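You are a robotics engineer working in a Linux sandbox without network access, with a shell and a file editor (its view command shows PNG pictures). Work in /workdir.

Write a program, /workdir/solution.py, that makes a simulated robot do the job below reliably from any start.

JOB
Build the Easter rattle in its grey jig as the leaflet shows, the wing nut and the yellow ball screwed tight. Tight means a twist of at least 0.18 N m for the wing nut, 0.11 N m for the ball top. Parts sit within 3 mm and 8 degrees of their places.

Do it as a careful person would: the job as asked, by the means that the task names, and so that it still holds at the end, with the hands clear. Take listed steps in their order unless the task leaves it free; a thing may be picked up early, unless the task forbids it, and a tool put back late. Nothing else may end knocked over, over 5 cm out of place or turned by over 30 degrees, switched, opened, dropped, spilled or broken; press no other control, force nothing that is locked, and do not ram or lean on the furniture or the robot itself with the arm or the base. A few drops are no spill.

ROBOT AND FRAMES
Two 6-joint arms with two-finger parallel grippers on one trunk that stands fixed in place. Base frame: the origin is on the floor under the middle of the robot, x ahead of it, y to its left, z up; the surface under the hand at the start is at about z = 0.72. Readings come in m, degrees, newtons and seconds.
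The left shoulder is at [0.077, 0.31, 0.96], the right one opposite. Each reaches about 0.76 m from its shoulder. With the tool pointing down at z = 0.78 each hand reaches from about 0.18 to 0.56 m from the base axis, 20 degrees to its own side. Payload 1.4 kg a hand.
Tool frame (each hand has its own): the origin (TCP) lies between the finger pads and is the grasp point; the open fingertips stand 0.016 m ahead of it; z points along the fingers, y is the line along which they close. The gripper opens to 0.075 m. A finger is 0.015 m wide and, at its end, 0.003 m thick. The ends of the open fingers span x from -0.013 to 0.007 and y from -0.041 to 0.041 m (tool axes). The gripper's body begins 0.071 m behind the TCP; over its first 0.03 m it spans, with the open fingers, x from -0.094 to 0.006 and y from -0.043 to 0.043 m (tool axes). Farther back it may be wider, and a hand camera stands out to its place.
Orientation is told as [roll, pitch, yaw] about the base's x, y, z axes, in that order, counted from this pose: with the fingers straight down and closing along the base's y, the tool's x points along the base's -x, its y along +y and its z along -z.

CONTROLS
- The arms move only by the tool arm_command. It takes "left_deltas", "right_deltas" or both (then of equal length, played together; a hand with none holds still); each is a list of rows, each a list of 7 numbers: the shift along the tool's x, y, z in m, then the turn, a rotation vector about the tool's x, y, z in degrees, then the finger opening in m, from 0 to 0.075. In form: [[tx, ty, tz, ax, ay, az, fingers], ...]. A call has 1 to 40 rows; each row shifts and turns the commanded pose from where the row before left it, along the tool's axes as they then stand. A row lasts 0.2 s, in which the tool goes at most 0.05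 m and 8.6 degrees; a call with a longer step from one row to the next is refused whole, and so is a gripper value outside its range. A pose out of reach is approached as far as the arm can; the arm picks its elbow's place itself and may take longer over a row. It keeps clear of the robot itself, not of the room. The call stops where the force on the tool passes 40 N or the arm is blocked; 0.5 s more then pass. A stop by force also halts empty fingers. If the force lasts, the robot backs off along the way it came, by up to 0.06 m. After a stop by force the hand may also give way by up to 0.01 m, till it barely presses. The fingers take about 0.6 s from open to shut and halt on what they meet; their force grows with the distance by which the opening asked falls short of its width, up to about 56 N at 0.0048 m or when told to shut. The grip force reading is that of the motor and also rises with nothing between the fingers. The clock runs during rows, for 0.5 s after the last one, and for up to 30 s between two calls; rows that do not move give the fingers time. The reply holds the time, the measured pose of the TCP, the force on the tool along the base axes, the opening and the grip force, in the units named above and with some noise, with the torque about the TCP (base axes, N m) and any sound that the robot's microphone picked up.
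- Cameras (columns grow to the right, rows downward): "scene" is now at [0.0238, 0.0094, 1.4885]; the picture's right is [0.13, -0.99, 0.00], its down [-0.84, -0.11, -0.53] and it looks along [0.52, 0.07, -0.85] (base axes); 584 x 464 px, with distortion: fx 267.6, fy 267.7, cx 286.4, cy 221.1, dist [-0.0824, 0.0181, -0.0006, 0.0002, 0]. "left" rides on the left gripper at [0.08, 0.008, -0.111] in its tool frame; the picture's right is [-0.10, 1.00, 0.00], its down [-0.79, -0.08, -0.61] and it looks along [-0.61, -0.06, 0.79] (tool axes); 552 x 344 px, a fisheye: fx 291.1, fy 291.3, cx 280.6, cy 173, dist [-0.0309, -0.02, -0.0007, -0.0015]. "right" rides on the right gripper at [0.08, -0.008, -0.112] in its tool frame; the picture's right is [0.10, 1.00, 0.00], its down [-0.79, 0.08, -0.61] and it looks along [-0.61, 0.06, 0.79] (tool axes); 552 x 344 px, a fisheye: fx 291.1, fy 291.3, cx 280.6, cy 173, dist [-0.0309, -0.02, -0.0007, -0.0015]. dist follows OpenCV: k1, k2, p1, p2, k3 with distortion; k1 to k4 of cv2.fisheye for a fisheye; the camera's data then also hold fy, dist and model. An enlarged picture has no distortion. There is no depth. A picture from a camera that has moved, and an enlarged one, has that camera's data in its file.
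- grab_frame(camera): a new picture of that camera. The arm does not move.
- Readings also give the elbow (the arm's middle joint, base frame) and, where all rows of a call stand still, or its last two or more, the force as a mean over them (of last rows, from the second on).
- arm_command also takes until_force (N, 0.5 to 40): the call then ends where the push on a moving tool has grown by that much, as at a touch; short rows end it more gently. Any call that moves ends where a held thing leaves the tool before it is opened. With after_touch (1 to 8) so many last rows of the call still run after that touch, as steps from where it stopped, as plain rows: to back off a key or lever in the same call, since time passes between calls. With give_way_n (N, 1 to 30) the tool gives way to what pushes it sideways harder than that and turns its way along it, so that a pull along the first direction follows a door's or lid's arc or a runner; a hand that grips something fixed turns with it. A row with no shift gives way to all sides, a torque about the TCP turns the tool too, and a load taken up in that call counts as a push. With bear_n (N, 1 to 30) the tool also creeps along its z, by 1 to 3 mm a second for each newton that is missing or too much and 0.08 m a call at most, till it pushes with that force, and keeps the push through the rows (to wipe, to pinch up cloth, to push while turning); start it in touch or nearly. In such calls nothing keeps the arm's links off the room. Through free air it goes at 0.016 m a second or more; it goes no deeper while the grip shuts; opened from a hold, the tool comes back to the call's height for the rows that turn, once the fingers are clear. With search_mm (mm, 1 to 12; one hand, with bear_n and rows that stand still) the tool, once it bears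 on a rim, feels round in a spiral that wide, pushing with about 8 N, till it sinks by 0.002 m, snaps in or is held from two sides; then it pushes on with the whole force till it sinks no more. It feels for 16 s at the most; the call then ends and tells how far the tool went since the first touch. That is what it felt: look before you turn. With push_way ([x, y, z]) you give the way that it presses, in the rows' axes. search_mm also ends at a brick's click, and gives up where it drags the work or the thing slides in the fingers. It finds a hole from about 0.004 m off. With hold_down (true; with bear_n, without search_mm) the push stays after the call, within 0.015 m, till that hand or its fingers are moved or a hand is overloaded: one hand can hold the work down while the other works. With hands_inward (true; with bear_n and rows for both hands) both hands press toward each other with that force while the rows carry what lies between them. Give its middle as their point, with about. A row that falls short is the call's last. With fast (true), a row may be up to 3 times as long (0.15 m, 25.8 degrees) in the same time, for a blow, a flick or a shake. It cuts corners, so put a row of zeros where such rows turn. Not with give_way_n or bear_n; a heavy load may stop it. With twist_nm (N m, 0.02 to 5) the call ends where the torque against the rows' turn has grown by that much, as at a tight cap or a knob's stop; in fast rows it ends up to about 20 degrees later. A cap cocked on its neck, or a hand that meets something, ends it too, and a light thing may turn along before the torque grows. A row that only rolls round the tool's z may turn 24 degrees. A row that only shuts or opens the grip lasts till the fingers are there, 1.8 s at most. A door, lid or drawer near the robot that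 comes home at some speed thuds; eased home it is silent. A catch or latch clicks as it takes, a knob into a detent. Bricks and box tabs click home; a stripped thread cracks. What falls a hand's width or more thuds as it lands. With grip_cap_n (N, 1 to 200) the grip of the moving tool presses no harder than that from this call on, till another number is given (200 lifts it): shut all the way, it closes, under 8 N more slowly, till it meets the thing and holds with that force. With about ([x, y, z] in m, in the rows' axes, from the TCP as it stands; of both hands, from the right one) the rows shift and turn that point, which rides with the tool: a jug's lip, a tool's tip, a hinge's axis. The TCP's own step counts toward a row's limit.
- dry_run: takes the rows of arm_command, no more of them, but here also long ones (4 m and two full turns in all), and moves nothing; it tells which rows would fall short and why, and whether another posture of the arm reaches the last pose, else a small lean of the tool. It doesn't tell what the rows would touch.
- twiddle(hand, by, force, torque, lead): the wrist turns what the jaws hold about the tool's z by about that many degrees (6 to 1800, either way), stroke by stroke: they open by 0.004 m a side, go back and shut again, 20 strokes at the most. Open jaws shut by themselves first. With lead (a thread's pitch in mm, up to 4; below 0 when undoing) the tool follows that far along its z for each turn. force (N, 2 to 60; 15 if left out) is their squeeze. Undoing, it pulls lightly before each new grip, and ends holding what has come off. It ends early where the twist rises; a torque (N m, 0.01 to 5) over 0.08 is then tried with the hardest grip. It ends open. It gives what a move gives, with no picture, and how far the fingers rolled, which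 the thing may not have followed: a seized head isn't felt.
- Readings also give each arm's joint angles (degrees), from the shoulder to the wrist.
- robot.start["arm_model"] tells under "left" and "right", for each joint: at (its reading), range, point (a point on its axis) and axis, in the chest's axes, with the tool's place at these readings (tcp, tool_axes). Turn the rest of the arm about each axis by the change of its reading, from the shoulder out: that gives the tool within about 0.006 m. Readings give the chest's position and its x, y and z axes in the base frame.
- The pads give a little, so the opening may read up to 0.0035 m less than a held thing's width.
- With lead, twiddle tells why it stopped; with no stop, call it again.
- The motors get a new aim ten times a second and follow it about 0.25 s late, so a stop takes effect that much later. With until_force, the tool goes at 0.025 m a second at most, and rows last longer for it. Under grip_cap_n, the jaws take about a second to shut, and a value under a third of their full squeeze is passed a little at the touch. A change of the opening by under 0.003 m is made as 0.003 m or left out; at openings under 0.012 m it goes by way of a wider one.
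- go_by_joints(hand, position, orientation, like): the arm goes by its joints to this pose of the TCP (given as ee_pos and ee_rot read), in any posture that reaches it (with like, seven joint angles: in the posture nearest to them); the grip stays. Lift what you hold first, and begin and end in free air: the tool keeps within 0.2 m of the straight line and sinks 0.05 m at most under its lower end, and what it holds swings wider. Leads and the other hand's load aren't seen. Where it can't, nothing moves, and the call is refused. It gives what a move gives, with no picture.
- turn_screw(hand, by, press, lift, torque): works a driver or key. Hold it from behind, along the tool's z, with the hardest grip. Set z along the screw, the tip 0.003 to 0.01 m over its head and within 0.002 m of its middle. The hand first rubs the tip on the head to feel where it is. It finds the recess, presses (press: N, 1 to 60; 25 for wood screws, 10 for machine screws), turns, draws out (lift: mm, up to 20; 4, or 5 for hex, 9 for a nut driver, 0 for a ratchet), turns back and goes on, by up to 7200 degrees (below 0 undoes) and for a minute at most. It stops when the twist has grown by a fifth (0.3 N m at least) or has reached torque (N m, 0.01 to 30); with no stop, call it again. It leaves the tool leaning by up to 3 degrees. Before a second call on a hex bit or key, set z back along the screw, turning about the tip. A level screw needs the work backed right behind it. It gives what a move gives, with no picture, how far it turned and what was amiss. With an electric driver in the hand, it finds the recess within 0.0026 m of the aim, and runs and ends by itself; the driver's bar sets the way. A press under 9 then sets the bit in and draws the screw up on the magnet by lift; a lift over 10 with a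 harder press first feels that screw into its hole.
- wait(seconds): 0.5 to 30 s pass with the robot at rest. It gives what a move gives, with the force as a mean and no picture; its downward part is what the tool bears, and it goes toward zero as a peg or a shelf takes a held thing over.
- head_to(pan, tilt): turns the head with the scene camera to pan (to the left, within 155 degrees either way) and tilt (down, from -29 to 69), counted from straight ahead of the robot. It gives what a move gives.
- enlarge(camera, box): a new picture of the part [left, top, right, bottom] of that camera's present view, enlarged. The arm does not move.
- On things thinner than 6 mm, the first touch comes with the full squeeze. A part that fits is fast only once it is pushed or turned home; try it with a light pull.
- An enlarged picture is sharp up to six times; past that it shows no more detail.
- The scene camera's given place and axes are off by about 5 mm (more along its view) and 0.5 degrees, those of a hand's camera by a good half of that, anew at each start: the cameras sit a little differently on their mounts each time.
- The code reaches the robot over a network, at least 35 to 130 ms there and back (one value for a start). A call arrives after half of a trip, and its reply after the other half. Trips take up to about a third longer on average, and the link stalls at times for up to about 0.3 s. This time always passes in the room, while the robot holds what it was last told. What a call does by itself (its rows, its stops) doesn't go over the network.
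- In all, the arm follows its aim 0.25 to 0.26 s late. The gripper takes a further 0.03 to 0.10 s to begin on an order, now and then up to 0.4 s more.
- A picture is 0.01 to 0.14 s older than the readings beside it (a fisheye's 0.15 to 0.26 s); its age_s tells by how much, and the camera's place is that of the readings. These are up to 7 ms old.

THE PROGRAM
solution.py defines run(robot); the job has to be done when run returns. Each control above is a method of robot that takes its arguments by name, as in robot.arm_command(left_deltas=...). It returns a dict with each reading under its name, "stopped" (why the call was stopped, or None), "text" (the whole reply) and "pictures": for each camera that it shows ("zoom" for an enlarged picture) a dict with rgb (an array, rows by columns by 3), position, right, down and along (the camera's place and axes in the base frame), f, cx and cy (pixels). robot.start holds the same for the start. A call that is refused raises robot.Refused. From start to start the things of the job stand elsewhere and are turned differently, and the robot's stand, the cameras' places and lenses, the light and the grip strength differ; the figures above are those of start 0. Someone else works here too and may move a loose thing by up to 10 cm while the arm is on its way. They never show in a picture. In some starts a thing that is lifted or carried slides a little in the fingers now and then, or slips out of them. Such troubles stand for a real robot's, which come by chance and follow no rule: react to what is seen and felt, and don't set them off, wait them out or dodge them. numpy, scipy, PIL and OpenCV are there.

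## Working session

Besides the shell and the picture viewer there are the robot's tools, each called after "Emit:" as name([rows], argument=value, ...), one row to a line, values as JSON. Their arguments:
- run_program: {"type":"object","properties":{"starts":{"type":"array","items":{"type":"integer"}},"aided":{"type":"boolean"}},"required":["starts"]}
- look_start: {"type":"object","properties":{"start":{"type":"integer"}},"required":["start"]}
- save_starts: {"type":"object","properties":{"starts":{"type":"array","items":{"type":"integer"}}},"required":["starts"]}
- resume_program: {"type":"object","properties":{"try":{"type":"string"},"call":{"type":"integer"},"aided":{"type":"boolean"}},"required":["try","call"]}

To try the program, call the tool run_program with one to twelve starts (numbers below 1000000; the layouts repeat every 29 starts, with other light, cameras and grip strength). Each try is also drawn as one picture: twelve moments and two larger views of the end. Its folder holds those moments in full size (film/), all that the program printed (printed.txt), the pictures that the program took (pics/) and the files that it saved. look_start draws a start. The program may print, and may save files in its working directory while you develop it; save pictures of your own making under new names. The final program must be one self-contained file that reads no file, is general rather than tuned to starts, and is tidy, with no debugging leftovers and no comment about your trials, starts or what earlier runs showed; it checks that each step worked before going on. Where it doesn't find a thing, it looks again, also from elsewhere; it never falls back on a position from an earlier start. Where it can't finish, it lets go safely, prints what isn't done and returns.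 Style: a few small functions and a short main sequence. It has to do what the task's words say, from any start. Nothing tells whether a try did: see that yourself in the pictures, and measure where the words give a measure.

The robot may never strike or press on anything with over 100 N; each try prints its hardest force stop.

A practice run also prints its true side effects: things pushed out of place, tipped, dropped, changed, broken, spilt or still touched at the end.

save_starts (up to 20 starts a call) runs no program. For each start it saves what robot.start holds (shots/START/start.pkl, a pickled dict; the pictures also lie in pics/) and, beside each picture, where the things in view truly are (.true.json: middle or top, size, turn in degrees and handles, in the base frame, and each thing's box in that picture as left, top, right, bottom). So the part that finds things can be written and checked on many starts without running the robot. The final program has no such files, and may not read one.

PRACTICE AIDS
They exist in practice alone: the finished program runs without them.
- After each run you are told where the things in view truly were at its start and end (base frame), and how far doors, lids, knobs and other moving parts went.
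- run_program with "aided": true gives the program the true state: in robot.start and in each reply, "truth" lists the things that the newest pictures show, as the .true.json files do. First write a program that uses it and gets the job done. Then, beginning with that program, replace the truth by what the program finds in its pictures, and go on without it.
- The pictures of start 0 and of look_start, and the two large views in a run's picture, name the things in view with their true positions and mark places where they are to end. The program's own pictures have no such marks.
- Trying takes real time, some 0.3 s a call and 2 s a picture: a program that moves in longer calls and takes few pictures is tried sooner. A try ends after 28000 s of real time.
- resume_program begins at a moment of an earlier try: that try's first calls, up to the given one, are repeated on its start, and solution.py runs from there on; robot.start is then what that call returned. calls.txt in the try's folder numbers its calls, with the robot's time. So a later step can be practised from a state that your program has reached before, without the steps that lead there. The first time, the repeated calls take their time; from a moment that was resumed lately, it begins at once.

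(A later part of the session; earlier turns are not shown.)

```bash
cd /workdir; sed -n 1,330p src/e_task.py
```

```text
# ---------------------------------------------------------------- the table

ORDER = ('handle', 'plain', 'cog', 'block', 'reed', 'painted', 'nut', 'ball')
SEATS = dict(  # what a part sits on, where (mm), from how high it is threaded on (mm), and its step of symmetry
    handle=('jig', (0, 0, 8.3), 38, 90), plain=('handle', (0, 0, 72), 54, 360), cog=('handle', (0, 0, 80.4), 45, 90),
    block=('plain', (0, 0, 8), 47, 360), reed=('block', (81.9, 0, 0), 26, 180), painted=('block', (0, 0, 25.5), 21, 360),
    nut=('plain', (166, 0, 41.5), 13, 15), ball=('handle', (0, 0, 114.4), 12, 15))
BESIDE = dict(handle=['jig'], plain=['jig', 'handle'], cog=['plain', 'handle'], block=['plain'], reed=['plain', 'block', 'cog'],
              painted=['plain', 'block', 'cog', 'handle'], nut=['block', 'painted', 'plain'], ball=['cog', 'painted', 'handle'])
ON_REST = dict(painted=14, plain=7)  # about how high the cheeks lie at first, in mm
UNEVEN = dict(plain=(3, 2), painted=(0.7, 0.2), nut=(0.5, 6))  # how far a part may be from lying flat: mm, degrees
IN_RACK = dict(handle=pose([-0.06, 0.02, 0.006]), reed=pose([0.035, 0.03, 0.021]))
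DETOUR = dict(handle=12, reed=100, nut=4)  # the cost from which on a part goes by way of the table; else 6
TIGHT = dict(nut=0.25, ball=0.19)  # N m: well over the 0.18 and 0.11 that count as tight
THREAD = dict(nut=0.006, ball=0.004)  # how far above its seat a part meets its thread
PITCH = 0.001
MOST_STEPS, MOST_MISHAPS = 60, 8
MOST_LEAD = np.array([0.004, 0.004, 0, 0.025, 0.025, 0.025])  # of the aim over a part's place, in m and radians


def around(points, margin):
    """The corners of boxes round points."""
    return (np.reshape(points, (-1, 1, 3)) + margin * np.array(list(itertools.product((-1, 1), repeat=3)))).reshape(-1, 3)


def spiral(radius):
    """Points that wind out to a radius and in again."""
    return np.tile(circle(radius, n=10), (3, 1)) * np.sin(np.linspace(0.2, np.pi, 30))[:, None]


def drifts(body, handled):
    """How far a body moves between two looks as a rule; and, for the part being handled, by a slip or a push."""
    if body.name in ('jig', 'fingers'):
        return [0]
    roll = doubt(0, (0, 0, 14 * (body.name == 'nut')))
    if body.arm:
        pivot = adjoint(inv(body.local @ body.middle) @ pose(PAD))
        return [doubt(0.05, 0.2), pivot @ doubt((4, 0.5, 4), (2, 7, 2)) @ pivot.T + roll][:1 + handled]
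    tilt = 0.2 * (body.name in ('handle', *TIGHT))
    return [level_doubt(body.T, (0.3, 0.3, 0), (tilt, tilt, 0.03 / body.shape.length)),
            level_doubt(body.T, (6, 6, 2), (2, 2, 6)) + roll][:1 + handled]


class Workshop:
    """The robot with what it knows of the table."""

    def __init__(self, robot):
        self.robot, self.belief = robot, Belief()
        self.arms = {side: Arm(robot, name, self.belief) for name, side in SIDES.items()}
        self.head = Body(None, camera_pose(robot.start['pictures']['scene']))
        self.head.lens = robot.start['pictures']['scene']
        self.belief.enrol(self.head, doubt((5, 5, 8), 0.5))
        self.pan = robot.start['head pan, tilt'][0]
        self.things, self.done, self.tried = {}, [], {name: [] for name in ORDER}

    def put(self, name, T, mm, degrees, arm=None, like=None):
        """Believe a thing to be at T, give or take so much along and about the room's axes."""
        body = self.things.setdefault(name, Body(SHAPES[name], T, name=name))
        self.belief.place(body, T, level_doubt(T, mm, degrees), arm, self.things.get(like))
        return body

    def ground(self, *without, fitted=()):
        """The table without some things, and with the parts that are going to be fitted."""
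        frame = self.things['jig'].T if 'jig' in self.things else pose([0.6, 0, TABLE], rz(self.pan - 90))
        bodies = [b for b in self.things.values() if b.name not in without and not b.arm]
        return Ground(frame, bodies + [Body(SHAPES[n], self.place_of(n)) for n in fitted])

    def park(self):
        for arm in self.arms.values():
            arm.park(self.pan, self.ground())

    def head_view(self, area, columns, rows):
        """The head camera's view of a rectangle on the table, from several enlarged pictures."""
        steps = np.array([(area[3] - area[2]) / columns, (area[1] - area[2]) / rows])
        tiles = [area[2] + (oblong(0, 1, 0, 1) + at) @ steps for at in np.ndindex(columns, rows)]
        return View([enlarged(self.robot, 'scene', self.head, around(tile, 0.015)) for tile in tiles], self.head)

    def search(self, view, name, area):
        """Look for a thing all over an area. Tells whether it was found."""
        known, shape = list(self.things.values()), SHAPES[name]
        step, mask, fits = 6 if shape.size > 0.1 else 15, coloured(view, name, area, known), [(0, None, None)]
        z = TABLE + ON_REST.get(name, 0) / 1000
        for k, attitude in enumerate(ATTITUDES.get(name, [UPRIGHT])):
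            for colour, body in candidates(view, name, rz(np.arange(0, 360, step)) @ attitude, z, mask)[:4 if k else 6]:
                S = doubt((10, 3, 6), (12, 4, 3)) if name == 'plain' else level_doubt(body.T, (3, 3, 2), (1, 1, step / 2))
                edges, d, _ = locate(view, body, S, known)
                fits.append((max(colour, 0) ** 0.5 * max(edges, 0) ** 2 * (0.65 if k else 1), body.moved(d).T, body.T[:3, :3]))
        score, T, level = max(fits, key=lambda fit: fit[0])
        trace('search', name, score / 10, level[2] if score else '')
        if score < 0.12:
            return False
        if name != 'plain':
            T = pose(apply(T, shape.middle), rot(rotvec(T[:3, :3] @ level.T) * [0, 0, 1]) @ level) @ pose(-shape.middle)
        return self.lay(view, name, T)

    def lay(self, view, name, T):
        """Slide a thing along the line of sight until it lies on the table or, a cheek, on the rest; then measure it."""
        shape, R, pixel = SHAPES[name], T[:3, :3], view.pixels(apply(T, SHAPES[name].middle))
        height = apply(resting(shape, R, np.zeros(2)), shape.middle)[2]
        poses = np.array([resting(shape, R, view.on_level(pixel, height + h), TABLE + h) for h in np.arange(0, 0.024, 0.001)])
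        k = ON_REST.get(name, 0)
        if k and 'rest' in self.things:
            beds = [self.things[n] for n in ('rest', 'painted') if n in self.things and n != name]
            k = np.argmax(Ground(self.things['jig'].T, beds, surroundings=False).room(poses, shape.cloud(0.002), 0) > -0.0015)
        height, tilt = UNEVEN.get(name, (0, 0))
        return self.try_poses(view, name, poses[k:k + 1], (6, 6, height), (tilt, tilt, 2))

    def try_poses(self, view, name, poses, mm, degrees, like=None):
        """Look for a thing near some poses. Tells whether it was found."""
        known = [body for body in self.things.values() if body.name != name]
        match = lambda T: locate(view, Body(SHAPES[name], T), level_doubt(T, mm, degrees) + doubt(0.3, 0.3), known)[0]
        body = self.put(name, max(poses, key=match) if len(poses) > 1 else poses[0], mm, degrees, like=like)
        return self.belief.measure(view, body, known) or not self.things.pop(name)

    def search_rack(self, view):
        """The handle and the reed stand in the rack, whichever way round that lies."""
        names = [n for n in IN_RACK if n not in self.things]
        S, known = doubt((1.5, 1.5, 1), 1), list(self.things.values())
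        ways = [self.things['rack'].T @ pose(R=R) for R in rz([0, 180])]
        rack = max(ways, key=lambda T: sum(locate(view, Body(SHAPES[n], T @ IN_RACK[n]), S, known)[0] for n in names))
        for name in names:
            self.try_poses(view, name, [rack @ IN_RACK[name]], (1.5, 1.5, 0.3), 1.2, 'rack')

    def search_rest(self, view):
        """The painted cheek lies on one half of the rest, and the cheeks hide most of it."""
        cheek = self.things['painted'].centre
        ways = [resting(SHAPES['rest'], rz(yaw(cheek)), apply(cheek, [0, y, 0])) for y in (-0.045, 0.045)]
        self.try_poses(view, 'rest', ways, (2, 2, 0), (0, 0, 1), 'painted')

    def survey(self):
        """Find the jig and everything that lies loose, with the arms out of the way."""
        self.park()
        if 'jig' not in self.things:
            area = apply(pose([0.55, 0, TABLE], rz(self.pan - 90)), np.c_[oblong(-0.35, 0.35, -0.2, 0.2), np.zeros(4)])
            if not self.search(self.head_view(area, 2, 1), 'jig', area):
                raise Trouble('the jig was not found')
        area = apply(self.things['jig'].T, WORK_AREA)
        view = self.head_view(area, 4, 2)
        self.check_jig(view)
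        self.check_table(view)
        new = [name for name in ON_REST if name not in self.things]
        for name in ('painted', 'block', 'ball', 'rack', 'plain', 'rest', 'cog', 'handle', 'reed', 'nut'):
            if name not in self.things:
                self.search(view, name, area)
            if name == 'rack' and name in self.things:
                self.search_rack(view)
            if name == 'plain' and 'painted' in self.things and 'rest' not in self.things:
                self.search_rest(view)
        for name in filter(self.things.get, new):
            self.lay(view, name, self.things[name].T)
        return view

    def viewpoint(self, patches, weights):
        """Choose (arm, tool pose, which patches show) for a hand camera to see most of the table's weighted patches."""
        count, ground, options = 3000, self.ground(), []
        targets = patches[RANDOM.choice(len(patches), count, p=weights / weights.sum())]
        R = rz(RANDOM.uniform(0, 360, count)) @ rx(RANDOM.uniform(130, 180, count)) @ rz(RANDOM.uniform(0, 360, count))
        cameras = pose(targets + R @ [0, 0.06, -0.29], R)
        for side, arm in self.arms.items():
            tools = cameras @ inv(arm.camera.local)
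            for k in np.flatnonzero((strain(side, tools) < 5) & (ground.room(tools, arm.riders(), 2) > 0.03))[:100]:
                x, y, z = apply(inv(cameras[k]), patches).T
                shows = (abs(x) < 0.55 * z) & (y > -0.55 * z) & (y < 0.05 * z) & (z < 0.42)
                shows[shows] = ~hidden(cameras[k, :3, 3], patches[shows], self.things.values())
                options.append((weights @ shows, arm, tools[k], shows))
        return max(options, key=lambda option: option[0])[1:] if options else None

    def scout(self, name, near=None):
        """Look for a part with the hands' cameras: near a place, or else first where the head does not see."""
        jig = self.things['jig'].T
        patches = apply(jig, np.mgrid[-0.4:0.5:0.02, -0.22:0.16:0.02, :1].reshape(3, -1).T)
        patches = patches[~hidden(jig[:3, 3] + [0, 0, 10], patches, self.things.values())]
        if near is None:
            weights = 1 + 20. * hidden(self.head.T[:3, 3], patches, self.things.values())
        else:
            weights = np.exp(-norm(patches - near, axis=1) / 0.03)
        for _ in range(8 if near is None else 1):
            choice = name not in self.things and self.viewpoint(patches, weights)
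            if not choice:
                break
            arm, tool, shows = choice
            self.arms[-arm.side].park(self.pan, self.ground())
            arm.opening = 0.075
            arm.travel(tool, self.ground())
            view = self.look_round(arm)
            if shows.any():
                self.search(view, name, around(patches[shows], 0.015))
            weights[shows] *= 0.01

    def check_jig(self, view):
        """See how far the rattle is built, and whether the part in work sits on it."""
        self.belief.measure(view, self.things['jig'], self.things.values())
        seen = [self.belief.measure(view, self.on_seat(name), self.things.values()) for name in self.done]
        while seen and seen.pop() is False:
            del self.things[self.done.pop()]
        for name in filter(self.tried.get, ORDER[len(self.done):][:1]):
            if name not in self.things or self.offset(name)[1] < 0.02:
                rise = THREAD.get(name, 0) / 2
                self.try_poses(view, name, up(rise) @ self.seats(name)[:12], (1, 1, 700 * rise), (0, 0, 3), 'jig')

    def check_table(self, view):
        """Forget the loose things that do not show where they should."""
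        for name, body in list(self.things.items()):
            others = [b for b in self.things.values() if b is not body]
            if name not in ('jig', *self.done) and len(outline(view, body, others)[0]) > 0.5 * len(outline(view, body, [])[0]):
                if not self.belief.measure(view, body, others, [level_doubt(body.T, (2, 2, 0), (0, 0, 1))]):
                    trace('lost', name)
                    del self.things[name]

    def measure(self, view, names, bodies, handled):
        """Measure things in a picture. Tells for each whether it shows; None if it is hidden."""
        named = {body.name: body for body in bodies}
        return {n: self.belief.measure(view, named[n], bodies, drifts(named[n], n == handled)) for n in dict.fromkeys(names)}

    def look(self, arm, name, beside=(), with_head=False):
        """Measure a part and things beside it with the hand's camera, and with the head's too if asked.

        Tells whether the part may be where it is believed to be.
        """
        part, bodies = self.things[name], [*self.things.values(), arm.jaws]
        view = arm.view(around(apply(part.T, part.shape.corners), 0.015))
        seen = [self.measure(view, [name, *beside] if part.arm else [*beside, name], bodies, name)[name]]
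        if with_head:
            view = View([enlarged(self.robot, 'scene', self.head, around(part.centre[:3, 3], 0.09))], self.head)
            seen.append(self.measure(view, ['jig', *beside, name], bodies + arm.blinds, None if seen[0] else name)[name])
        return any(seen) or False not in seen

    def look_round(self, arm, handled=None):
        """A wide look, to learn the arm's errors from what shows best."""
        view = arm.view(apply(arm.camera.T, around([0, 0, 0.2], 0.08)))
        bodies, jig, built = [*self.things.values(), arm.jaws], self.things['jig'], [self.things[n] for n in self.done]
        showing = {b: len(outline(view, b, [o for o in bodies if o is not b])[0]) for b in bodies}
        showing[jig] += sum(showing.pop(b) for b in built)
        for body in sorted(showing, key=lambda b: (not b.arm, -showing[b])):
            if body is jig and showing[jig] > 100 and not self.belief.measure(view, jig, bodies, fixed=built):
                arm.distrust(20)
                self.belief.measure(view, jig, bodies, fixed=built)
            elif body is not jig and showing[body] > 40:
                self.belief.measure(view, body, bodies, drifts(body, body.name == handled))
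        return view

    def place_of(self, name):
        """Where the jig or a part of the rattle is, or is going to be."""
        return self.things[name].T if name in ('jig', *self.done) else self.seats(name)[0]

    def seats(self, name):
        """All poses at which a part is in its place."""
        base, offset, _, step = SEATS[name]
        T = self.place_of(base) @ pose(np.array(offset) / 1000)
        if name in ('plain', 'painted'):
            T[:2, 3] = apply(self.place_of('handle'), [0, 0, 0.09])[:2]
        return pose(T[:3, 3], rz(yaw(self.things['jig'].T if name == 'plain' else T) + np.arange(0, 360, step)))

    def nearest_seat(self, name, T):
        return min(self.seats(name), key=lambda seat: norm(seat[:3, :3] - T[:3, :3]))

    def offset(self, name):
        """How far a part is above and beside its seat at worst, and the shift and turn that take it there."""
        T, corners = self.things[name].T, SHAPES[name].corners
        seat = self.nearest_seat(name, T)
        if name in TIGHT:
            seat[:3, :3], corners = rz(yaw(T)), corners[corners[:, 2] < 0.001]
        off = apply(seat, corners) - apply(T, corners)
        return -off[:, 2].min(), norm(off[:, :2], axis=1).max(), np.r_[off.mean(0), rotvec(seat[:3, :3] @ T[:3, :3].T)]

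    def in_place(self, name):
        above, aside, _ = self.offset(name)
        return above < THREAD.get(name, 0.001) + 0.0035 and aside < 0.0055

    def on_seat(self, name):
        """Believe a part to lie level at the height of its seat."""
        T, shape = self.things[name].T, SHAPES[name]
        seat = self.nearest_seat(name, T)
        if self.offset(name)[1] < 0.0035:
            seat = resting(shape, rz(yaw(T)), apply(T, shape.middle), seat[2, 3])
        return self.put(name, seat, (0.8, 0.8, 0.1), (0.1, 0.1, 0.07 / shape.length), like='jig')

    # ------------------------------------------------------------ moving parts

    def fetching(self, name, ground):
        """For each arm, the cost of each grasp for lifting a part from where it lies; those tried before cost more."""
        T, (tools, _, costs) = self.things[name].T, grasps(name)
        costs = costs + sum(np.exp(-4 * norm(tools - tools[k], axis=(1, 2)) ** 2) for k in self.tried[name][1:])
        return {side: costs + grasp_costs(side, name, [T, up(0.04) @ T], ground) for side in self.arms}

    def hemmed_in(self):
        """Later parts that the growing rattle would put out of reach."""
        for k, name in enumerate(ORDER):
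            if k > len(self.done) and name in self.things:
                now, then = (min(map(np.min, self.fetching(name, ground).values()))
                             for ground in (self.ground(name), self.ground(*ORDER[:k + 1], fitted=ORDER[:k])))
                if then > now + 2 and then > 4:
                    yield name

    def plan(self, name, fetch=None):
        """Choose (arm, grasp, pose to take the part to, whether that is its seat), or nothing."""
        earlier, own = ORDER[:ORDER.index(name)], grasps(name)[2]
        direct = fetch is None and len(earlier) == len(self.done)
        fetch = fetch or self.fetching(name, self.ground(name))
        seats, entry = self.seats(name), up(SEATS[name][2] / 1000 + 0.006)
        ground, sure = self.ground(name, *earlier, fitted=earlier), np.flatnonzero(own < MAKESHIFT)
        at_seat = {s: np.array([grasp_costs(s, name, [G, entry @ G], ground, sure) for G in seats]) for s in self.arms}
        cost, side = min(((fetch[s] + at_seat[s]).min() if direct else np.inf, s) for s in fetch)
        if cost > DETOUR.get(name, 6):
            deliver = {s: own + at_seat[s].min(0) for s in self.arms}
            other, first, k, spot = best_stopover(name, self.things['jig'].T, self.ground(name, fitted=earlier), fetch, deliver)
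            if other < cost:
                return self.arms[first], k, spot, False
        if np.isfinite(cost):
            seat, k = np.unravel_index((fetch[side] + at_seat[side]).argmin(), at_seat[side].shape)
            return self.arms[side], k, seats[seat], True

    def opening(self, name, tool, width):
        """How wide the jaws can open round a part of that width (mm)."""
        extra = 12 if self.ground(name).admits(tool[None], np.array([width]), 12)[0] else 7
        return min(width + extra, 75) / 1000

    def pick(self, arm, name, k):
        """Take a part by a grasp. Tells whether it did; it does not where a near look speaks against the grasp."""
        part, grasp, width = self.things[name], grasps(name)[0][k], grasps(name)[1][k]
        self.arms[-arm.side].park(self.pan, self.ground())
        arm.opening = min(width / 1000 + 0.024, 0.075)
        arm.travel(arm.above(up(0.04) @ part.T @ grasp, np.array([[0, 0, -0.08]])), self.ground())
        self.look_round(arm, name)
        for height in (0.035, 0.015, 0.001):
            tool = part.T @ grasp
            if min(self.ground(name).room(up(0.002) @ tool, *hand_points(width + 6)), slack(arm.side, tool)) < 0:
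                return False
```

```bash
cd /workdir; sed -n 330,600p src/e_task.py; cat dev/wrap.py
```

```text
                return False
            if name == 'nut':
                tool = up(max(TABLE - apply(tool, arm.jaws.shape.corners)[:, 2].min(), -0.003)) @ tool
            arm.opening = self.opening(name, up(0.002) @ part.T @ grasp, width)
            arm.go(up(height) @ tool, max(height / 2, 0.005))
            if height > 0.01 and not self.look(arm, name, ['fingers']):
                return self.seek(name)
        arm.settle(tool)
        opening, makeshift = arm.opening, grasps(name)[2][k] >= MAKESHIFT
        arm.set_jaws(0)
        if arm.width < 0.001 or abs(arm.width * 1000 - width) > 5 and not makeshift:
            arm.set_jaws(opening)
            return self.seek(name)
        arm.source, arm.grasp, arm.held = part.T, k, self.put(name, part.T, 1.2, 1.5, arm, name)
        arm.go(up(0.035) @ arm.tool, 0.006)
        if not makeshift:
            self.watch(arm)
        return True

    def seek(self, name):
        """Look for a part that is not where it was."""
        self.scout(name, self.things.pop(name).centre[:3, 3])

    def watch(self, arm, beside=()):
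        if arm.width < 0.001 or not self.look(arm, arm.held.name, beside, bool(beside)):
            raise Trouble(f'the {arm.held.name} does not show in the hand')

    def release(self, arm):
        arm.follow([up(-0.001) @ arm.tool])
        part, arm.held = arm.held, None
        self.put(part.name, part.T, 1.2, 1.5, like=part.name)
        arm.set_jaws(self.opening(part.name, up(0.002) @ arm.tool, round(arm.width * 1000) + 1))
        arm.go(up(0.03) @ arm.tool, 0.008)

    def set_down(self, arm, spot):
        """Set the held part down on the table."""
        part = arm.held
        goal = lambda height: up(height) @ spot @ inv(part.local)
        arm.travel(goal(0.025), self.ground())
        self.look_round(arm)
        arm.go(goal(0.01))
        seen = self.look(arm, part.name, with_head=True)
        arm.go(goal(0.001), 0.004)
        arm.settle(goal(0), 0.002)
        self.release(arm)
        R, tilt = (rz(yaw(part.T)), 0) if spot[2, 2] > 0.5 else (spot[:3, :3], 3)
        self.put(part.name, resting(part.shape, R, part.centre[:3, 3]), (2.5, 2.5, 0), (tilt, tilt, 3), like='jig')
        if not seen:
            self.seek(part.name)

    def thread_on(self, arm, seat):
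        """Lower the held part to its seat, looking and correcting on the way; where it catches, wiggle it."""
        part, name = arm.held, arm.held.name
        entry, floor = SEATS[name][2] / 1000, THREAD.get(name, 0)
        seat = seat @ grasps(name)[0][arm.grasp] @ part.local
        goal = lambda height: up(height) @ self.nearest_seat(name, seat) @ inv(part.local)
        arm.travel(arm.above(goal(entry), arm.riders()), self.ground())
        self.look_round(arm)
        arm.go(goal(entry + 0.012))
        self.watch(arm, BESIDE[name])
        height, lead, waited = entry + 0.004, np.zeros(6), 0
        arm.go(goal(height), 0.005)
        for _ in range(50):
            self.watch(arm, BESIDE[name])
            _, aside, error = self.offset(name)
            above, wiggle = -error[2], [(0, 0)]
            caught, engaged = above > height + 0.0055, above < entry - 0.003
            trace('thread', name, above, aside, height, waited, -error, lead, TRUTH(name))
            if self.in_place(name) and (caught or above < floor + 0.001):
                return
            if aside > 0.025:
                break
            error[3:] -= error[3:].clip(-0.001 / part.shape.size, 0.001 / part.shape.size)
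            lead[:2] *= 0.7 if engaged else 1
            lead = (lead + 0.6 * error).clip(-MOST_LEAD, MOST_LEAD)
            if caught and waited >= 5:
                height, lead, waited = min(above + 0.008, entry + 0.004), 0 * lead, 0
            elif caught:
                height, waited = max(height - 0.001, above - 0.01), waited + 1
                wiggle = spiral(0.002 + 0.001 * waited)
            elif aside < 0.001 or waited >= 3 or engaged:
                height, waited = min(height - 0.002, above - 0.004), 0
            else:
                waited += 1
            middle = pose(part.centre[:3, 3])
            arm.follow([pose([x, y, 0]) @ middle @ untwist(lead) @ inv(middle) @ goal(height) for x, y in wiggle])
        raise Trouble(f'the {name} does not go into its place')

    def move(self, name, arm, k, goal, is_seat):
        """Take a part to its seat or to a stopover."""
        self.tried[name].append(k)
        if not self.pick(arm, name, k):
            return
        SAVE(self, 'picked', side=arm.side, goal=goal, is_seat=is_seat)
        if is_seat:
            self.thread_on(arm, goal)
            self.release(arm)
            self.inspect(arm, name)
        else:
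            self.set_down(arm, goal)

    # ------------------------------------------------------------ screwing

    def plan_strokes(self, name):
        """Choose (arm, grasp, the part's yaw where a stroke starts) for screwing by quarter turns."""
        tools, widths, costs = grasps(name)
        among = np.flatnonzero((widths > 20) & (costs < 1) & (tools[:, 2, 2] < -0.5) & (tools[:, 2] @ np.r_[PAD, 1] < 0.0115))
        ground, options = self.ground(name), []
        for side, seat in itertools.product(self.arms, self.seats(name)):
            cost = grasp_costs(side, name, [seat, up(0.03) @ seat, *seat @ pose(R=rz([15, -30, -60, -100]))], ground, among)
            options.append((cost.min(), self.arms[side], tools[cost.argmin()], yaw(seat)))
        cost, *best = min(options, key=lambda option: option[0])
        if not np.isfinite(cost):
            raise Trouble(f'no grasp turns the {name}')
        return best

    def inspect(self, arm, name):
        """Measure a part that is on the jig. Gives its height above its seat."""
        if not self.look(arm, name, BESIDE[name], True):
            raise Trouble(f'the {name} does not show in its place')
        trace('inspect', name, *self.offset(name), TRUTH(name))
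        return -self.offset(name)[2][2]

    def on_stud(self, name, height, angle, degrees=8):
        T = pose(self.seats(name)[0][:3, 3] + [0, 0, np.clip(height, 0, THREAD[name] + 0.0005)], rz(angle))
        self.put(name, T, (0.5, 0.5, 0.6), (1, 1, degrees), like=SEATS[name][0])

    def stroke(self, arm, name, turn, bit, torques):
        """Turn the gripped part clockwise, bit by bit, by about so many degrees.

        Gives how far it went and whether it is tight. The median of the torques felt so far is the joints' friction.
        """
        axis, grip = pose(self.things[name].T[:3, 3]), arm.tool
        at = lambda angle: up(-0.0035) @ axis @ pose(R=rz(-angle)) @ inv(axis) @ grip
        angle, width, felt, tight, slipping = 0, arm.width, [0.1 * (bit < 10)], False, False
        while not tight and not slipping and angle < turn + (8 if felt[-1] > 0.06 else -1):
            step = np.interp(felt[-1], [0.05, 0.07, TIGHT[name] - 0.01, TIGHT[name]], [min(bit, abs(turn - angle) + 1), 2.5, 1.2, 0.3])
            arm.follow([at(a) for a in np.linspace(angle, angle + step, int(step / 8) + 2)[1:]])
            angle += step
            torques.append(arm.reply[arm.name + '_wrist_torque'][2])
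            felt.append(torques[-1] - np.median(torques))
            slipping = felt[-2] > 0.12 and arm.width < width - 0.001
            tight = min(felt[-2:]) > TIGHT[name]
            trace('  piece', round(angle), round(-yaw(arm.tool @ inv(grip))), felt[-1] / 10, TRUTH(name)) if felt[-1] > 0.06 else 0
        return -yaw(arm.tool @ inv(grip)), tight

    def screw(self, name):
        """Turn a part that sits on its stud, stroke by stroke, until it is tight."""
        part = self.things[name]
        arm, grasp, start = self.plan_strokes(name)
        tool = lambda angle: pose(part.T[:3, 3], rz(angle)) @ up(-0.0025) @ grasp
        self.arms[-arm.side].park(self.pan, self.ground())
        self.on_stud(name, -self.offset(name)[2][2], yaw(part.T))
        arm.opening, torques, left = 0.05, [0.04] * 3, THREAD[name]
        arm.travel(arm.above(tool(start), arm.riders()), self.ground())
        self.look_round(arm)
        arm.go(up(0.02) @ tool(start))
        self.on_stud(name, self.inspect(arm, name), yaw(part.T))
        arm.go(tool(start))
        for _ in range(60):
            height = self.inspect(arm, name)
            angle = start + ((yaw(part.T) - start + 75) % 90 - 75 if name == 'nut' else 0)
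            SAVE(self, 'stroke', side=arm.side)
            arm.go(tool(angle))
            arm.settle(tool(angle), 0.002)
            arm.set_jaws(0)
            bit = 6 if min(left, height) < 0.002 else 30
            turned, tight = self.stroke(arm, name, angle - start + 90, bit, torques) if arm.width > 0.009 else (0, 0)
            left = min(left, height) - turned / 360 * PITCH
            self.on_stud(name, height - turned / 360 * PITCH, yaw(part.T) - turned, 8 if turned else 40)
            arm.set_jaws(0.05)
            if tight:
                return arm.go(up(0.03) @ arm.tool, 0.008)
            arm.follow([tool(a) for a in np.linspace(angle - turned, start, 13)])
        raise Trouble(f'the {name} does not get tight')

    # ------------------------------------------------------------ the job

    def step(self):
        """Do the next thing that brings the rattle on."""
        name = ORDER[len(self.done)]
        if name not in self.things:
            self.survey()
            self.scout(name)
        if name not in self.things:
            raise Trouble(f'the {name} was not found')
        if self.in_place(name):
            if name in TIGHT:
                self.screw(name)
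            self.on_seat(name)
            return self.done.append(name)
        for name in [*self.hemmed_in(), name]:
            plan = self.plan(name)
            if plan:
                return self.move(name, *plan)
        raise Trouble(f'no grasp reaches the {name}')

    def recover(self):
        """Empty the hands and look at the table anew."""
        for side, arm in self.arms.items():
            if arm.held and arm.width > 0.001:
                only = np.where(np.arange(len(grasps(arm.held.name)[0])) == arm.grasp, 0, np.inf)
                plan = self.plan(arm.held.name, {side: only})
                self.set_down(arm, plan[2] if plan else arm.source)
            elif arm.held:
                del self.things[arm.held.name]
                arm.held = None
            elif arm.opening == 0:
                arm.set_jaws(arm.width + 0.012)
        self.survey()

    def let_go(self):
        """Open the hands and take them clear of the work."""
        for arm in self.arms.values():
            with contextlib.suppress(Trouble, self.robot.Refused):
                arm.set_jaws(max(arm.opening, arm.width + 0.012 * (arm.opening == 0)))
                arm.park(self.pan, self.ground())


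def run(robot):
    shop, mishaps, troubled = Workshop(robot), 0, False
    for _ in range(MOST_STEPS):
        try:
            if troubled or len(shop.done) == len(ORDER):
                troubled = False
                shop.recover()
            if len(shop.done) == len(ORDER) or mishaps >= MOST_MISHAPS:
                break
            shop.step()
            SAVE(shop, 'step')
        except (Trouble, robot.Refused) as trouble:
            print('Trouble:', trouble)
            trace('== TROUBLE', trouble)
            troubled, mishaps = True, mishaps + 1
    shop.let_go()
    print('Not done: ' + ', '.join(ORDER[len(shop.done):]) if len(shop.done) < len(ORDER) else 'The rattle is built.')


def SAVE(*a, **k):
    pass


def trace(*a):
    pass


def TRUTH(name):
    pass


def NOTE(*a):
    pass
"""dev wrapper: logging, overlays, checkpoints"""
import pickle,time,os,sys,traceback
import numpy as np,cv2
import rattle as r, dbg
from rattle import *
np.set_printoptions(precision=1,suppress=True,linewidth=220)
LOG=None
class Counted:
    def __init__(s,robot,n=0): s._r=robot; s.n=n; s.start=robot.start; s.Refused=robot.Refused; s.truth={}; s.t=0
    def __getattr__(s,k):
        f=getattr(s._r,k)
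        def g(**a):
            s.n+=1; x=f(**a); s.t=x.get('time_s',s.t)
            for t in (x.get('truth') or []): s.truth[t['name']]=t
            s.last=x; return x
        return g
RB=None
def log(*a):
    global LOG
    if LOG is None: LOG=open('log.txt','a',buffering=1)
    print(f'[{RB.n} {RB.t:.0f}s]',*a,file=LOG)
def md(d): return np.r_[d[:3]*1000,np.degrees(d[3:])]
def trace(tag,*a): log(tag,*[md(x) if isinstance(x,np.ndarray) and x.shape==(6,) else round(x*1000,1) if isinstance(x,float) else x for x in a])
def trace2(tag,*a):
    trace(tag,*a)
    if 'TROUBLE' in tag: save(W,'trouble')
r.trace=trace2
TN=dict(nut='wing nut',ball='ball top',handle='rattle handle',plain='plain cheek',cog='cog wheel',block='slotted end block',reed='wooden reed',painted='painted cheek')
def TRUTH(n):
    t=RB.truth.get(TN[n]); return f"true {t['centre']} {t['yaw']} {t['tilt']}" if t else ''
r.TRUTH=TRUTH
SC=[];DATA=[]
import atexit
def dump(): pickle.dump(DATA,open('data.pkl','wb'))
def NOTE(body,fits,best,seen):
    s,d,_=fits[best]
    if s: SC.append(f"{body.name}{'' if seen else '!'}{'*' if best else ''} {s:.2f}{f'({fits[0][0]:.2f})' if best else ''} {norm(d[:3])*1000:.1f}/{np.degrees(norm(d[3:])):.1f}")
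r.NOTE=NOTE
_view=Arm.view
def view(self,points):
    v=_view(self,points); r._view=v
    os.makedirs('lk',exist_ok=True)
    with open(f'lk/{RB.n}.pkl','wb') as f: P(f).dump((W,self.side,cv2.imencode('.jpg',v.rgb,[1,96])[1].tobytes(),v.f,v.c))
    return v
Arm.view=view
_look=Workshop.measure
def look(self,v,names,bodies,handled):
    if not v.camera.arm: keep(0,v)
    SC.clear(); x=_look(self,v,names,bodies,handled)
    os.makedirs('ov',exist_ok=True)
    cv2.imwrite(f'ov/{RB.n:04d}.jpg',dbg.draw(v,[b for b in bodies if b.name]),[1,90])
    log('  look' if v.camera.arm else '  lookH',f'f{v.f:.0f}','; '.join(SC)); return x
def keep(side,v):
    os.makedirs('lk',exist_ok=True)
    with open(f'lk/{RB.n}.pkl','wb') as f: P(f).dump((W,side,cv2.imencode('.jpg',v.rgb,[1,96])[1].tobytes(),v.f,v.c))
_hv=Workshop.head_view
def head_view(self,*a):
    v=_hv(self,*a); keep(0,v); return v
Workshop.head_view=head_view
Workshop.measure=look
_send=Arm.send
def send(self,aims,*a,**k):
    try: _send(self,aims,*a,**k)
    finally: logsend(self,aims)
def logsend(self,aims,k={}):
    n=self.name; R=self.reply; x=R['stopped'] or ' '.join(l[-110:] for l in R['text'].split('\n') if ': ' not in l[:28] and 'joints allow' not in l)
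    lead=np.r_[(self.aim-self.read)[:3,3]*1000,np.degrees(rotvec(self.aim[:3,:3]@self.read[:3,:3].T))]
    log('  ',n[0],len(aims),'at',self.tool[:3,3]*1000,'lead',lead,'F',np.array(R[n+'_ft_force']),'M',np.array(R[n+'_wrist_torque'])*100,f"w{self.width*1000:.1f} g{R[n+'_grip_force']:.0f}",x or '',{k:v for k,v in k.items() if k!='rest'} or '',R.get('sound') or '')
    DATA.append((RB.n,self.side,self.aim,self.read,R[n+'_ft_force'],R[n+'_wrist_torque'],bool(self.held)))
Arm.send=send
for nm in ('scout','plan','pick','set_down','thread_on','screw','recover'):
    def mk(nm,f):
        def g(self,*a,**k):
            log('==',nm,*[x if isinstance(x,(str,int,np.integer)) else getattr(x,'name','') for x in a]); return f(self,*a,**k)
        return g
    if hasattr(Workshop,nm): setattr(Workshop,nm,mk(nm,getattr(Workshop,nm)))
_lr=Workshop.look_round
def look_round(self,arm,*a):
    SC.clear(); x=_lr(self,arm,*a); v=r._view; os.makedirs('ov',exist_ok=True)
    cv2.imwrite(f'ov/{RB.n:04d}.jpg',dbg.draw(v,[*self.things.values(),arm.jaws]),[1,90])
    log('  round','; '.join(SC)); return x
Workshop.look_round=look_round
class P(pickle.Pickler):
    def persistent_id(s,o):
        if o is RB: return 'robot'
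        if isinstance(o,np.ndarray) and o.dtype==np.uint8 and o.ndim==3: return o.shape
        if isinstance(o,Shape):
            for k,v in SHAPES.items():
                if v is o: return k
class U(pickle.Unpickler):
    def persistent_load(s,k): return RB if k=='robot' else np.zeros(k,np.uint8) if isinstance(k,tuple) else SHAPES[k]
def save(w,tag='',**extra):
    os.makedirs('ck',exist_ok=True)
    with open(f'ck/{RB.n}.pkl','wb') as f: P(f).dump((w,extra))
    log('CHECKPOINT',RB.n,tag)
def begin(robot,ck=None):
    global RB,W
    RB=Counted(robot,ck[1] if ck else 0)
    W,x=U(open(f'/workdir/runs/{ck[0]}/ck/{ck[1]}.pkl','rb')).load() if ck else (Workshop(RB),{})
    return W,x
r.SAVE=save

_sv=Workshop.survey
def survey(self):
    log('== survey'); SC.clear(); v=_sv(self); os.makedirs('ov',exist_ok=True)
    cv2.imwrite(f'ov/{RB.n:04d}.jpg',dbg.draw(v,list(self.things.values())),[1,90])
    log('  look head','; '.join(SC),'missing',set(SHAPES)-set(self.things)); return v
Workshop.survey=survey
def main(robot,ck=None,most=8,steps=60,hook=None):
    w,x=begin(robot,ck); t0=time.time(); cls=r.Workshop
    def first(robot): r.Workshop=cls; return w
    r.MOST_MISHAPS,r.MOST_STEPS=most,steps
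    try:
        if hook: hook(w,x)
        r.Workshop=first; r.run(RB)
    except Exception: log(traceback.format_exc()); print(traceback.format_exc()[-300:])
    print(f'real {time.time()-t0:.0f}s cpu {time.process_time():.0f}s'); dump()
```

Emit:
run_program(starts=[0,3,4], aided=true)

```text
start 0: the program ran to its end; ended at 197 s after 119 calls; force stops 0; side effects: none; picture: runs/029_start0/film.png
truly, at the start (base frame, m): rattle handle middle [0.563, -0.235, 0.789], turned -117.0 degrees; plain cheek middle [0.488, 0.42, 0.751], turned -146.0 degrees; cog wheel middle [0.453, 0.203, 0.732], turned -121.0 degrees; slotted end block middle [0.401, 0.065, 0.733], turned -40.0 degrees; wooden reed middle [0.528, -0.324, 0.753], turned -117.0 degrees; painted cheek middle [0.343, 0.388, 0.738], turned -89.0 degrees; wing nut middle [0.573, 0.175, 0.727], turned -139.0 degrees; ball top middle [0.323, 0.212, 0.734], turned 169.0 degrees; cheek rest middle [0.388, 0.389, 0.727], turned -89.0 degrees; rattle parts block middle [0.518, -0.279, 0.735], turned -117.0 degrees
truly, at the end (base frame, m): rattle handle middle [0.563, -0.235, 0.789], turned -117.0 degrees; plain cheek middle [0.488, 0.42, 0.751], turned -146.0 degrees; cog wheel middle [0.453, 0.203, 0.732], turned -121.0 degrees; slotted end block middle [0.401, 0.065, 0.733], turned -40.0 degrees; wooden reed middle [0.388, -0.173, 0.732], turned -86.0 degrees; painted cheek middle [0.343, 0.388, 0.738], turned -89.0 degrees; ball top middle [0.323, 0.212, 0.734], turned 169.0 degrees; rooster body middle [0.437, -0.545, 0.746], turned -90.0 degrees; rattle parts block middle [0.517, -0.279, 0.735], turned -117.0 degrees; axle block middle [0.44, -0.69, 0.741],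 turned -90.0 degrees; cart wheel middle [0.56, -0.47, 0.769], turned -90.0 degrees; cart wheel middle [0.56, -0.535, 0.769], turned -90.0 degrees; linchpin middle [0.56, -0.595, 0.746], turned -90.0 degrees; wheel parts block middle [0.56, -0.585, 0.731], turned -90.0 degrees; linchpin middle [0.56, -0.645, 0.746], turned -90.0 degrees; cheek rest middle [0.388, 0.389, 0.727], turned -89.0 degrees

start 3: the program ran to its end; ended at 143 s after 103 calls; force stops 0; side effects: none; picture: runs/029_start3/film.png
truly, at the start (base frame, m): rattle handle middle [0.478, -0.137, 0.789], turned -98.0 degrees; plain cheek middle [0.608, 0.489, 0.756], turned -5.0 degrees; cog wheel middle [0.452, -0.032, 0.732], turned 155.0 degrees; slotted end block middle [0.576, -0.135, 0.733], turned -135.0 degrees; wooden reed middle [0.474, -0.233, 0.753], turned -98.0 degrees; painted cheek middle [0.464, 0.487, 0.738], turned -105.0 degrees; wing nut middle [0.399, 0.284, 0.727], turned -45.0 degrees; ball top middle [0.433, 0.074, 0.734], turned 53.0 degrees; rooster body middle [0.487, -0.495, 0.746], turned -90.0 degrees; axle block middle [0.49, -0.64, 0.741], turned -90.0 degrees; cart wheel middle [0.61, -0.485, 0.769], turned -90.0 degrees; cart wheel middle [0.61, -0.42, 0.769], turned -90.0 degrees; rattle parts block middle [0.449, -0.194, 0.735], turned -98.0 degrees; linchpin middle [0.61, -0.545, 0.746], turned -90.0 degrees; wheel parts block middle [0.61, -0.535, 0.731], turned -90.0 degrees; linchpin middle [0.61, -0.595, 0.746], turned -90.0 degrees
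truly, at the end (base frame, m): rattle handle middle [0.477, -0.137, 0.789], turned -98.0 degrees; plain cheek middle [0.608, 0.489, 0.756], turned -5.0 degrees; cog wheel middle [0.452, -0.032, 0.732], turned 155.0 degrees; slotted end block middle [0.576, -0.135, 0.733], turned -135.0 degrees; wooden reed middle [0.561, -0.275, 0.732], turned 110.0 degrees; painted cheek middle [0.464, 0.487, 0.738], turned -105.0 degrees; wing nut middle [0.399, 0.284, 0.727], turned -45.0 degrees; ball top middle [0.433, 0.074, 0.734], turned 53.0 degrees; rattle parts block middle [0.449, -0.194, 0.735], turned -98.0 degrees; cart wheel middle [0.61, -0.42, 0.769], turned -90.0 degrees; cart wheel middle [0.61, -0.485, 0.769], turned -90.0 degrees; rooster body middle [0.487, -0.495, 0.746], turned -90.0 degrees; candelabrum leaflet middle [0.831, -0.09, 0.853], turned 90.0 degrees; linchpin middle [0.61, -0.545, 0.746], turned -90.0 degrees; wheel parts block middle [0.61, -0.535, 0.731], turned -90.0 degrees; cheek rest middle [0.507, 0.476, 0.727], turned -105.0 degrees

start 4: the program ran to its end; ended at 183 s after 110 calls; force stops 0; side effects: none; picture: runs/029_start4/film.png
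truly, at the start (base frame, m): rattle handle middle [0.465, -0.165, 0.789], turned -92.0 degrees; plain cheek middle [0.525, 0.354, 0.761], turned 78.0 degrees; cog wheel middle [0.622, 0.232, 0.732], turned 86.0 degrees; slotted end block middle [0.61, 0.161, 0.733], turned 23.0 degrees; wooden reed middle [0.471, -0.26, 0.753], turned -92.0 degrees; painted cheek middle [0.455, 0.416, 0.738], turned -111.0 degrees; wing nut middle [0.381, 0.171, 0.727], turned -48.0 degrees; ball top middle [0.381, 0.066, 0.734], turned -148.0 degrees; rattle parts block middle [0.443, -0.224, 0.735], turned -92.0 degrees; cheek rest middle [0.497, 0.4, 0.727], turned -111.0 degrees
truly, at the end (base frame, m): rattle handle middle [0.465, -0.165, 0.789], turned -92.0 degrees; plain cheek middle [0.525, 0.354, 0.761], turned 78.0 degrees; cog wheel middle [0.622, 0.232, 0.732], turned 86.0 degrees; slotted end block middle [0.61, 0.161, 0.733], turned 23.0 degrees; wooden reed middle [0.56, -0.287, 0.732], turned -85.0 degrees; painted cheek middle [0.455, 0.416, 0.738], turned -111.0 degrees; wing nut middle [0.381, 0.171, 0.727], turned -48.0 degrees; ball top middle [0.381, 0.066, 0.734], turned -148.0 degrees; cart wheel middle [0.56, -0.47, 0.769], turned -90.0 degrees; rattle parts block middle [0.442, -0.224, 0.735], turned -92.0 degrees; cart wheel middle [0.56, -0.535, 0.769], turned -90.0 degrees; rooster body middle [0.437, -0.545, 0.746], turned -90.0 degrees; linchpin middle [0.56, -0.595, 0.746], turned -90.0 degrees; wheel parts block middle [0.56, -0.585, 0.731], turned -90.0 degrees; linchpin middle [0.56, -0.645, 0.746], turned -90.0 degrees; candelabrum leaflet middle [0.781, -0.14, 0.853], turned 90.0 degrees
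```

```bash
cd /workdir; grep -H EXP runs/029*/log.txt | cut -c10-
```

```text
start0/log.txt:[38 67s] EXP at 0 true [0.388, -0.181, 0.733] -99.0 0
start0/log.txt:[40 68s] EXP at -5 true [0.388, -0.181, 0.732] -99.0 0
start0/log.txt:[42 69s] EXP 6 mm true [0.389, -0.181, 0.732] -99.0 5
start0/log.txt:[44 70s] EXP 11 mm true [0.39, -0.181, 0.732] -99.0 9
start0/log.txt:[46 71s] EXP 20 mm true [0.392, -0.181, 0.732] -99.0 18
start0/log.txt:[48 72s] EXP regripped true [0.387, -0.181, 0.732] -99.0 0
start0/log.txt:[50 73s] EXP 20 mm at once true [0.387, -0.181, 0.732] -99.0 0
start0/log.txt:[52 75s] EXP away true [0.387, -0.181, 0.732] -99.0 0
start0/log.txt:[66 110s] EXP no pick
start0/log.txt:[92 158s] EXP at 0 true [0.389, -0.173, 0.733] -86.0 0
start0/log.txt:[94 159s] EXP at -5 true [0.39, -0.173, 0.732] -86.0 1
start0/log.txt:[96 161s] EXP 6 mm true [0.388, -0.173, 0.732] -86.0 8
start0/log.txt:[98 162s] EXP 11 mm true [0.387, -0.173, 0.732] -86.0 12
start0/log.txt:[100 163s] EXP 20 mm true [0.385, -0.173, 0.731] -86.0 23
start0/log.txt:[102 165s] EXP regripped true [0.388, -0.173, 0.732] -86.0 0
start0/log.txt:[104 166s] EXP 20 mm at once true [0.389, -0.173, 0.732] -86.0 0
start0/log.txt:[106 168s] EXP away true [0.388, -0.173, 0.732] -86.0 1
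start0/log.txt:[119 197s] EXP no pick
start3/log.txt:[38 63s] EXP at 0 true [0.582, -0.316, 0.733] -167.0 0
start3/log.txt:[40 64s] EXP at -5 true [0.583, -0.316, 0.732] -167.0 0
start3/log.txt:[42 65s] EXP 6 mm true [0.582, -0.316, 0.732] -167.0 1
start3/log.txt:[44 66s] EXP 11 mm true [0.582, -0.316, 0.732] -167.0 1
start3/log.txt:[46 68s] EXP 20 mm true [0.582, -0.316, 0.732] -167.0 1
start3/log.txt:[48 69s] EXP away true [0.582, -0.316, 0.732] -167.0 1
start3/log.txt:[58 87s] EXP no pick
start3/log.txt:[83 122s] EXP at 0 true [0.561, -0.276, 0.735] 110.0 0
start3/log.txt:[85 123s] EXP at -5 true [0.561, -0.275, 0.732] 110.0 0
start3/log.txt:[87 124s] EXP 6 mm true [0.561, -0.275, 0.732] 110.0 0
start3/log.txt:[89 125s] EXP 11 mm true [0.561, -0.275, 0.732] 110.0 0
start3/log.txt:[91 126s] EXP 20 mm true [0.561, -0.275, 0.732] 110.0 0
start3/log.txt:[93 128s] EXP away true [0.561, -0.275, 0.732] 110.0 0
start3/log.txt:[103 143s] EXP no pick
start4/log.txt:[39 66s] EXP at 0 true [0.565, -0.289, 0.734] -103.0 0
start4/log.txt:[41 67s] EXP at -5 true [0.566, -0.289, 0.732] -103.0 0
start4/log.txt:[43 68s] EXP 6 mm true [0.566, -0.289, 0.732] -103.0 0
start4/log.txt:[45 69s] EXP 11 mm true [0.566, -0.289, 0.732] -103.0 0
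start4/log.txt:[47 70s] EXP 20 mm true [0.566, -0.289, 0.732] -103.0 0
start4/log.txt:[49 72s] EXP away true [0.566, -0.289, 0.732] -103.0 0
start4/log.txt:[63 103s] EXP no pick
start4/log.txt:[90 151s] EXP at 0 true [0.559, -0.288, 0.736] -85.0 0
start4/log.txt:[92 152s] EXP at -5 true [0.56, -0.288, 0.732] -85.0 0
start4/log.txt:[94 154s] EXP 6 mm true [0.56, -0.287, 0.732] -85.0 1
start4/log.txt:[96 155s] EXP 11 mm true [0.56, -0.287, 0.732] -85.0 0
start4/log.txt:[98 156s] EXP 20 mm true [0.56, -0.287, 0.732] -85.0 0
start4/log.txt:[100 158s] EXP away true [0.56, -0.287, 0.732] -85.0 0
start4/log.txt:[110 182s] EXP no pick
```

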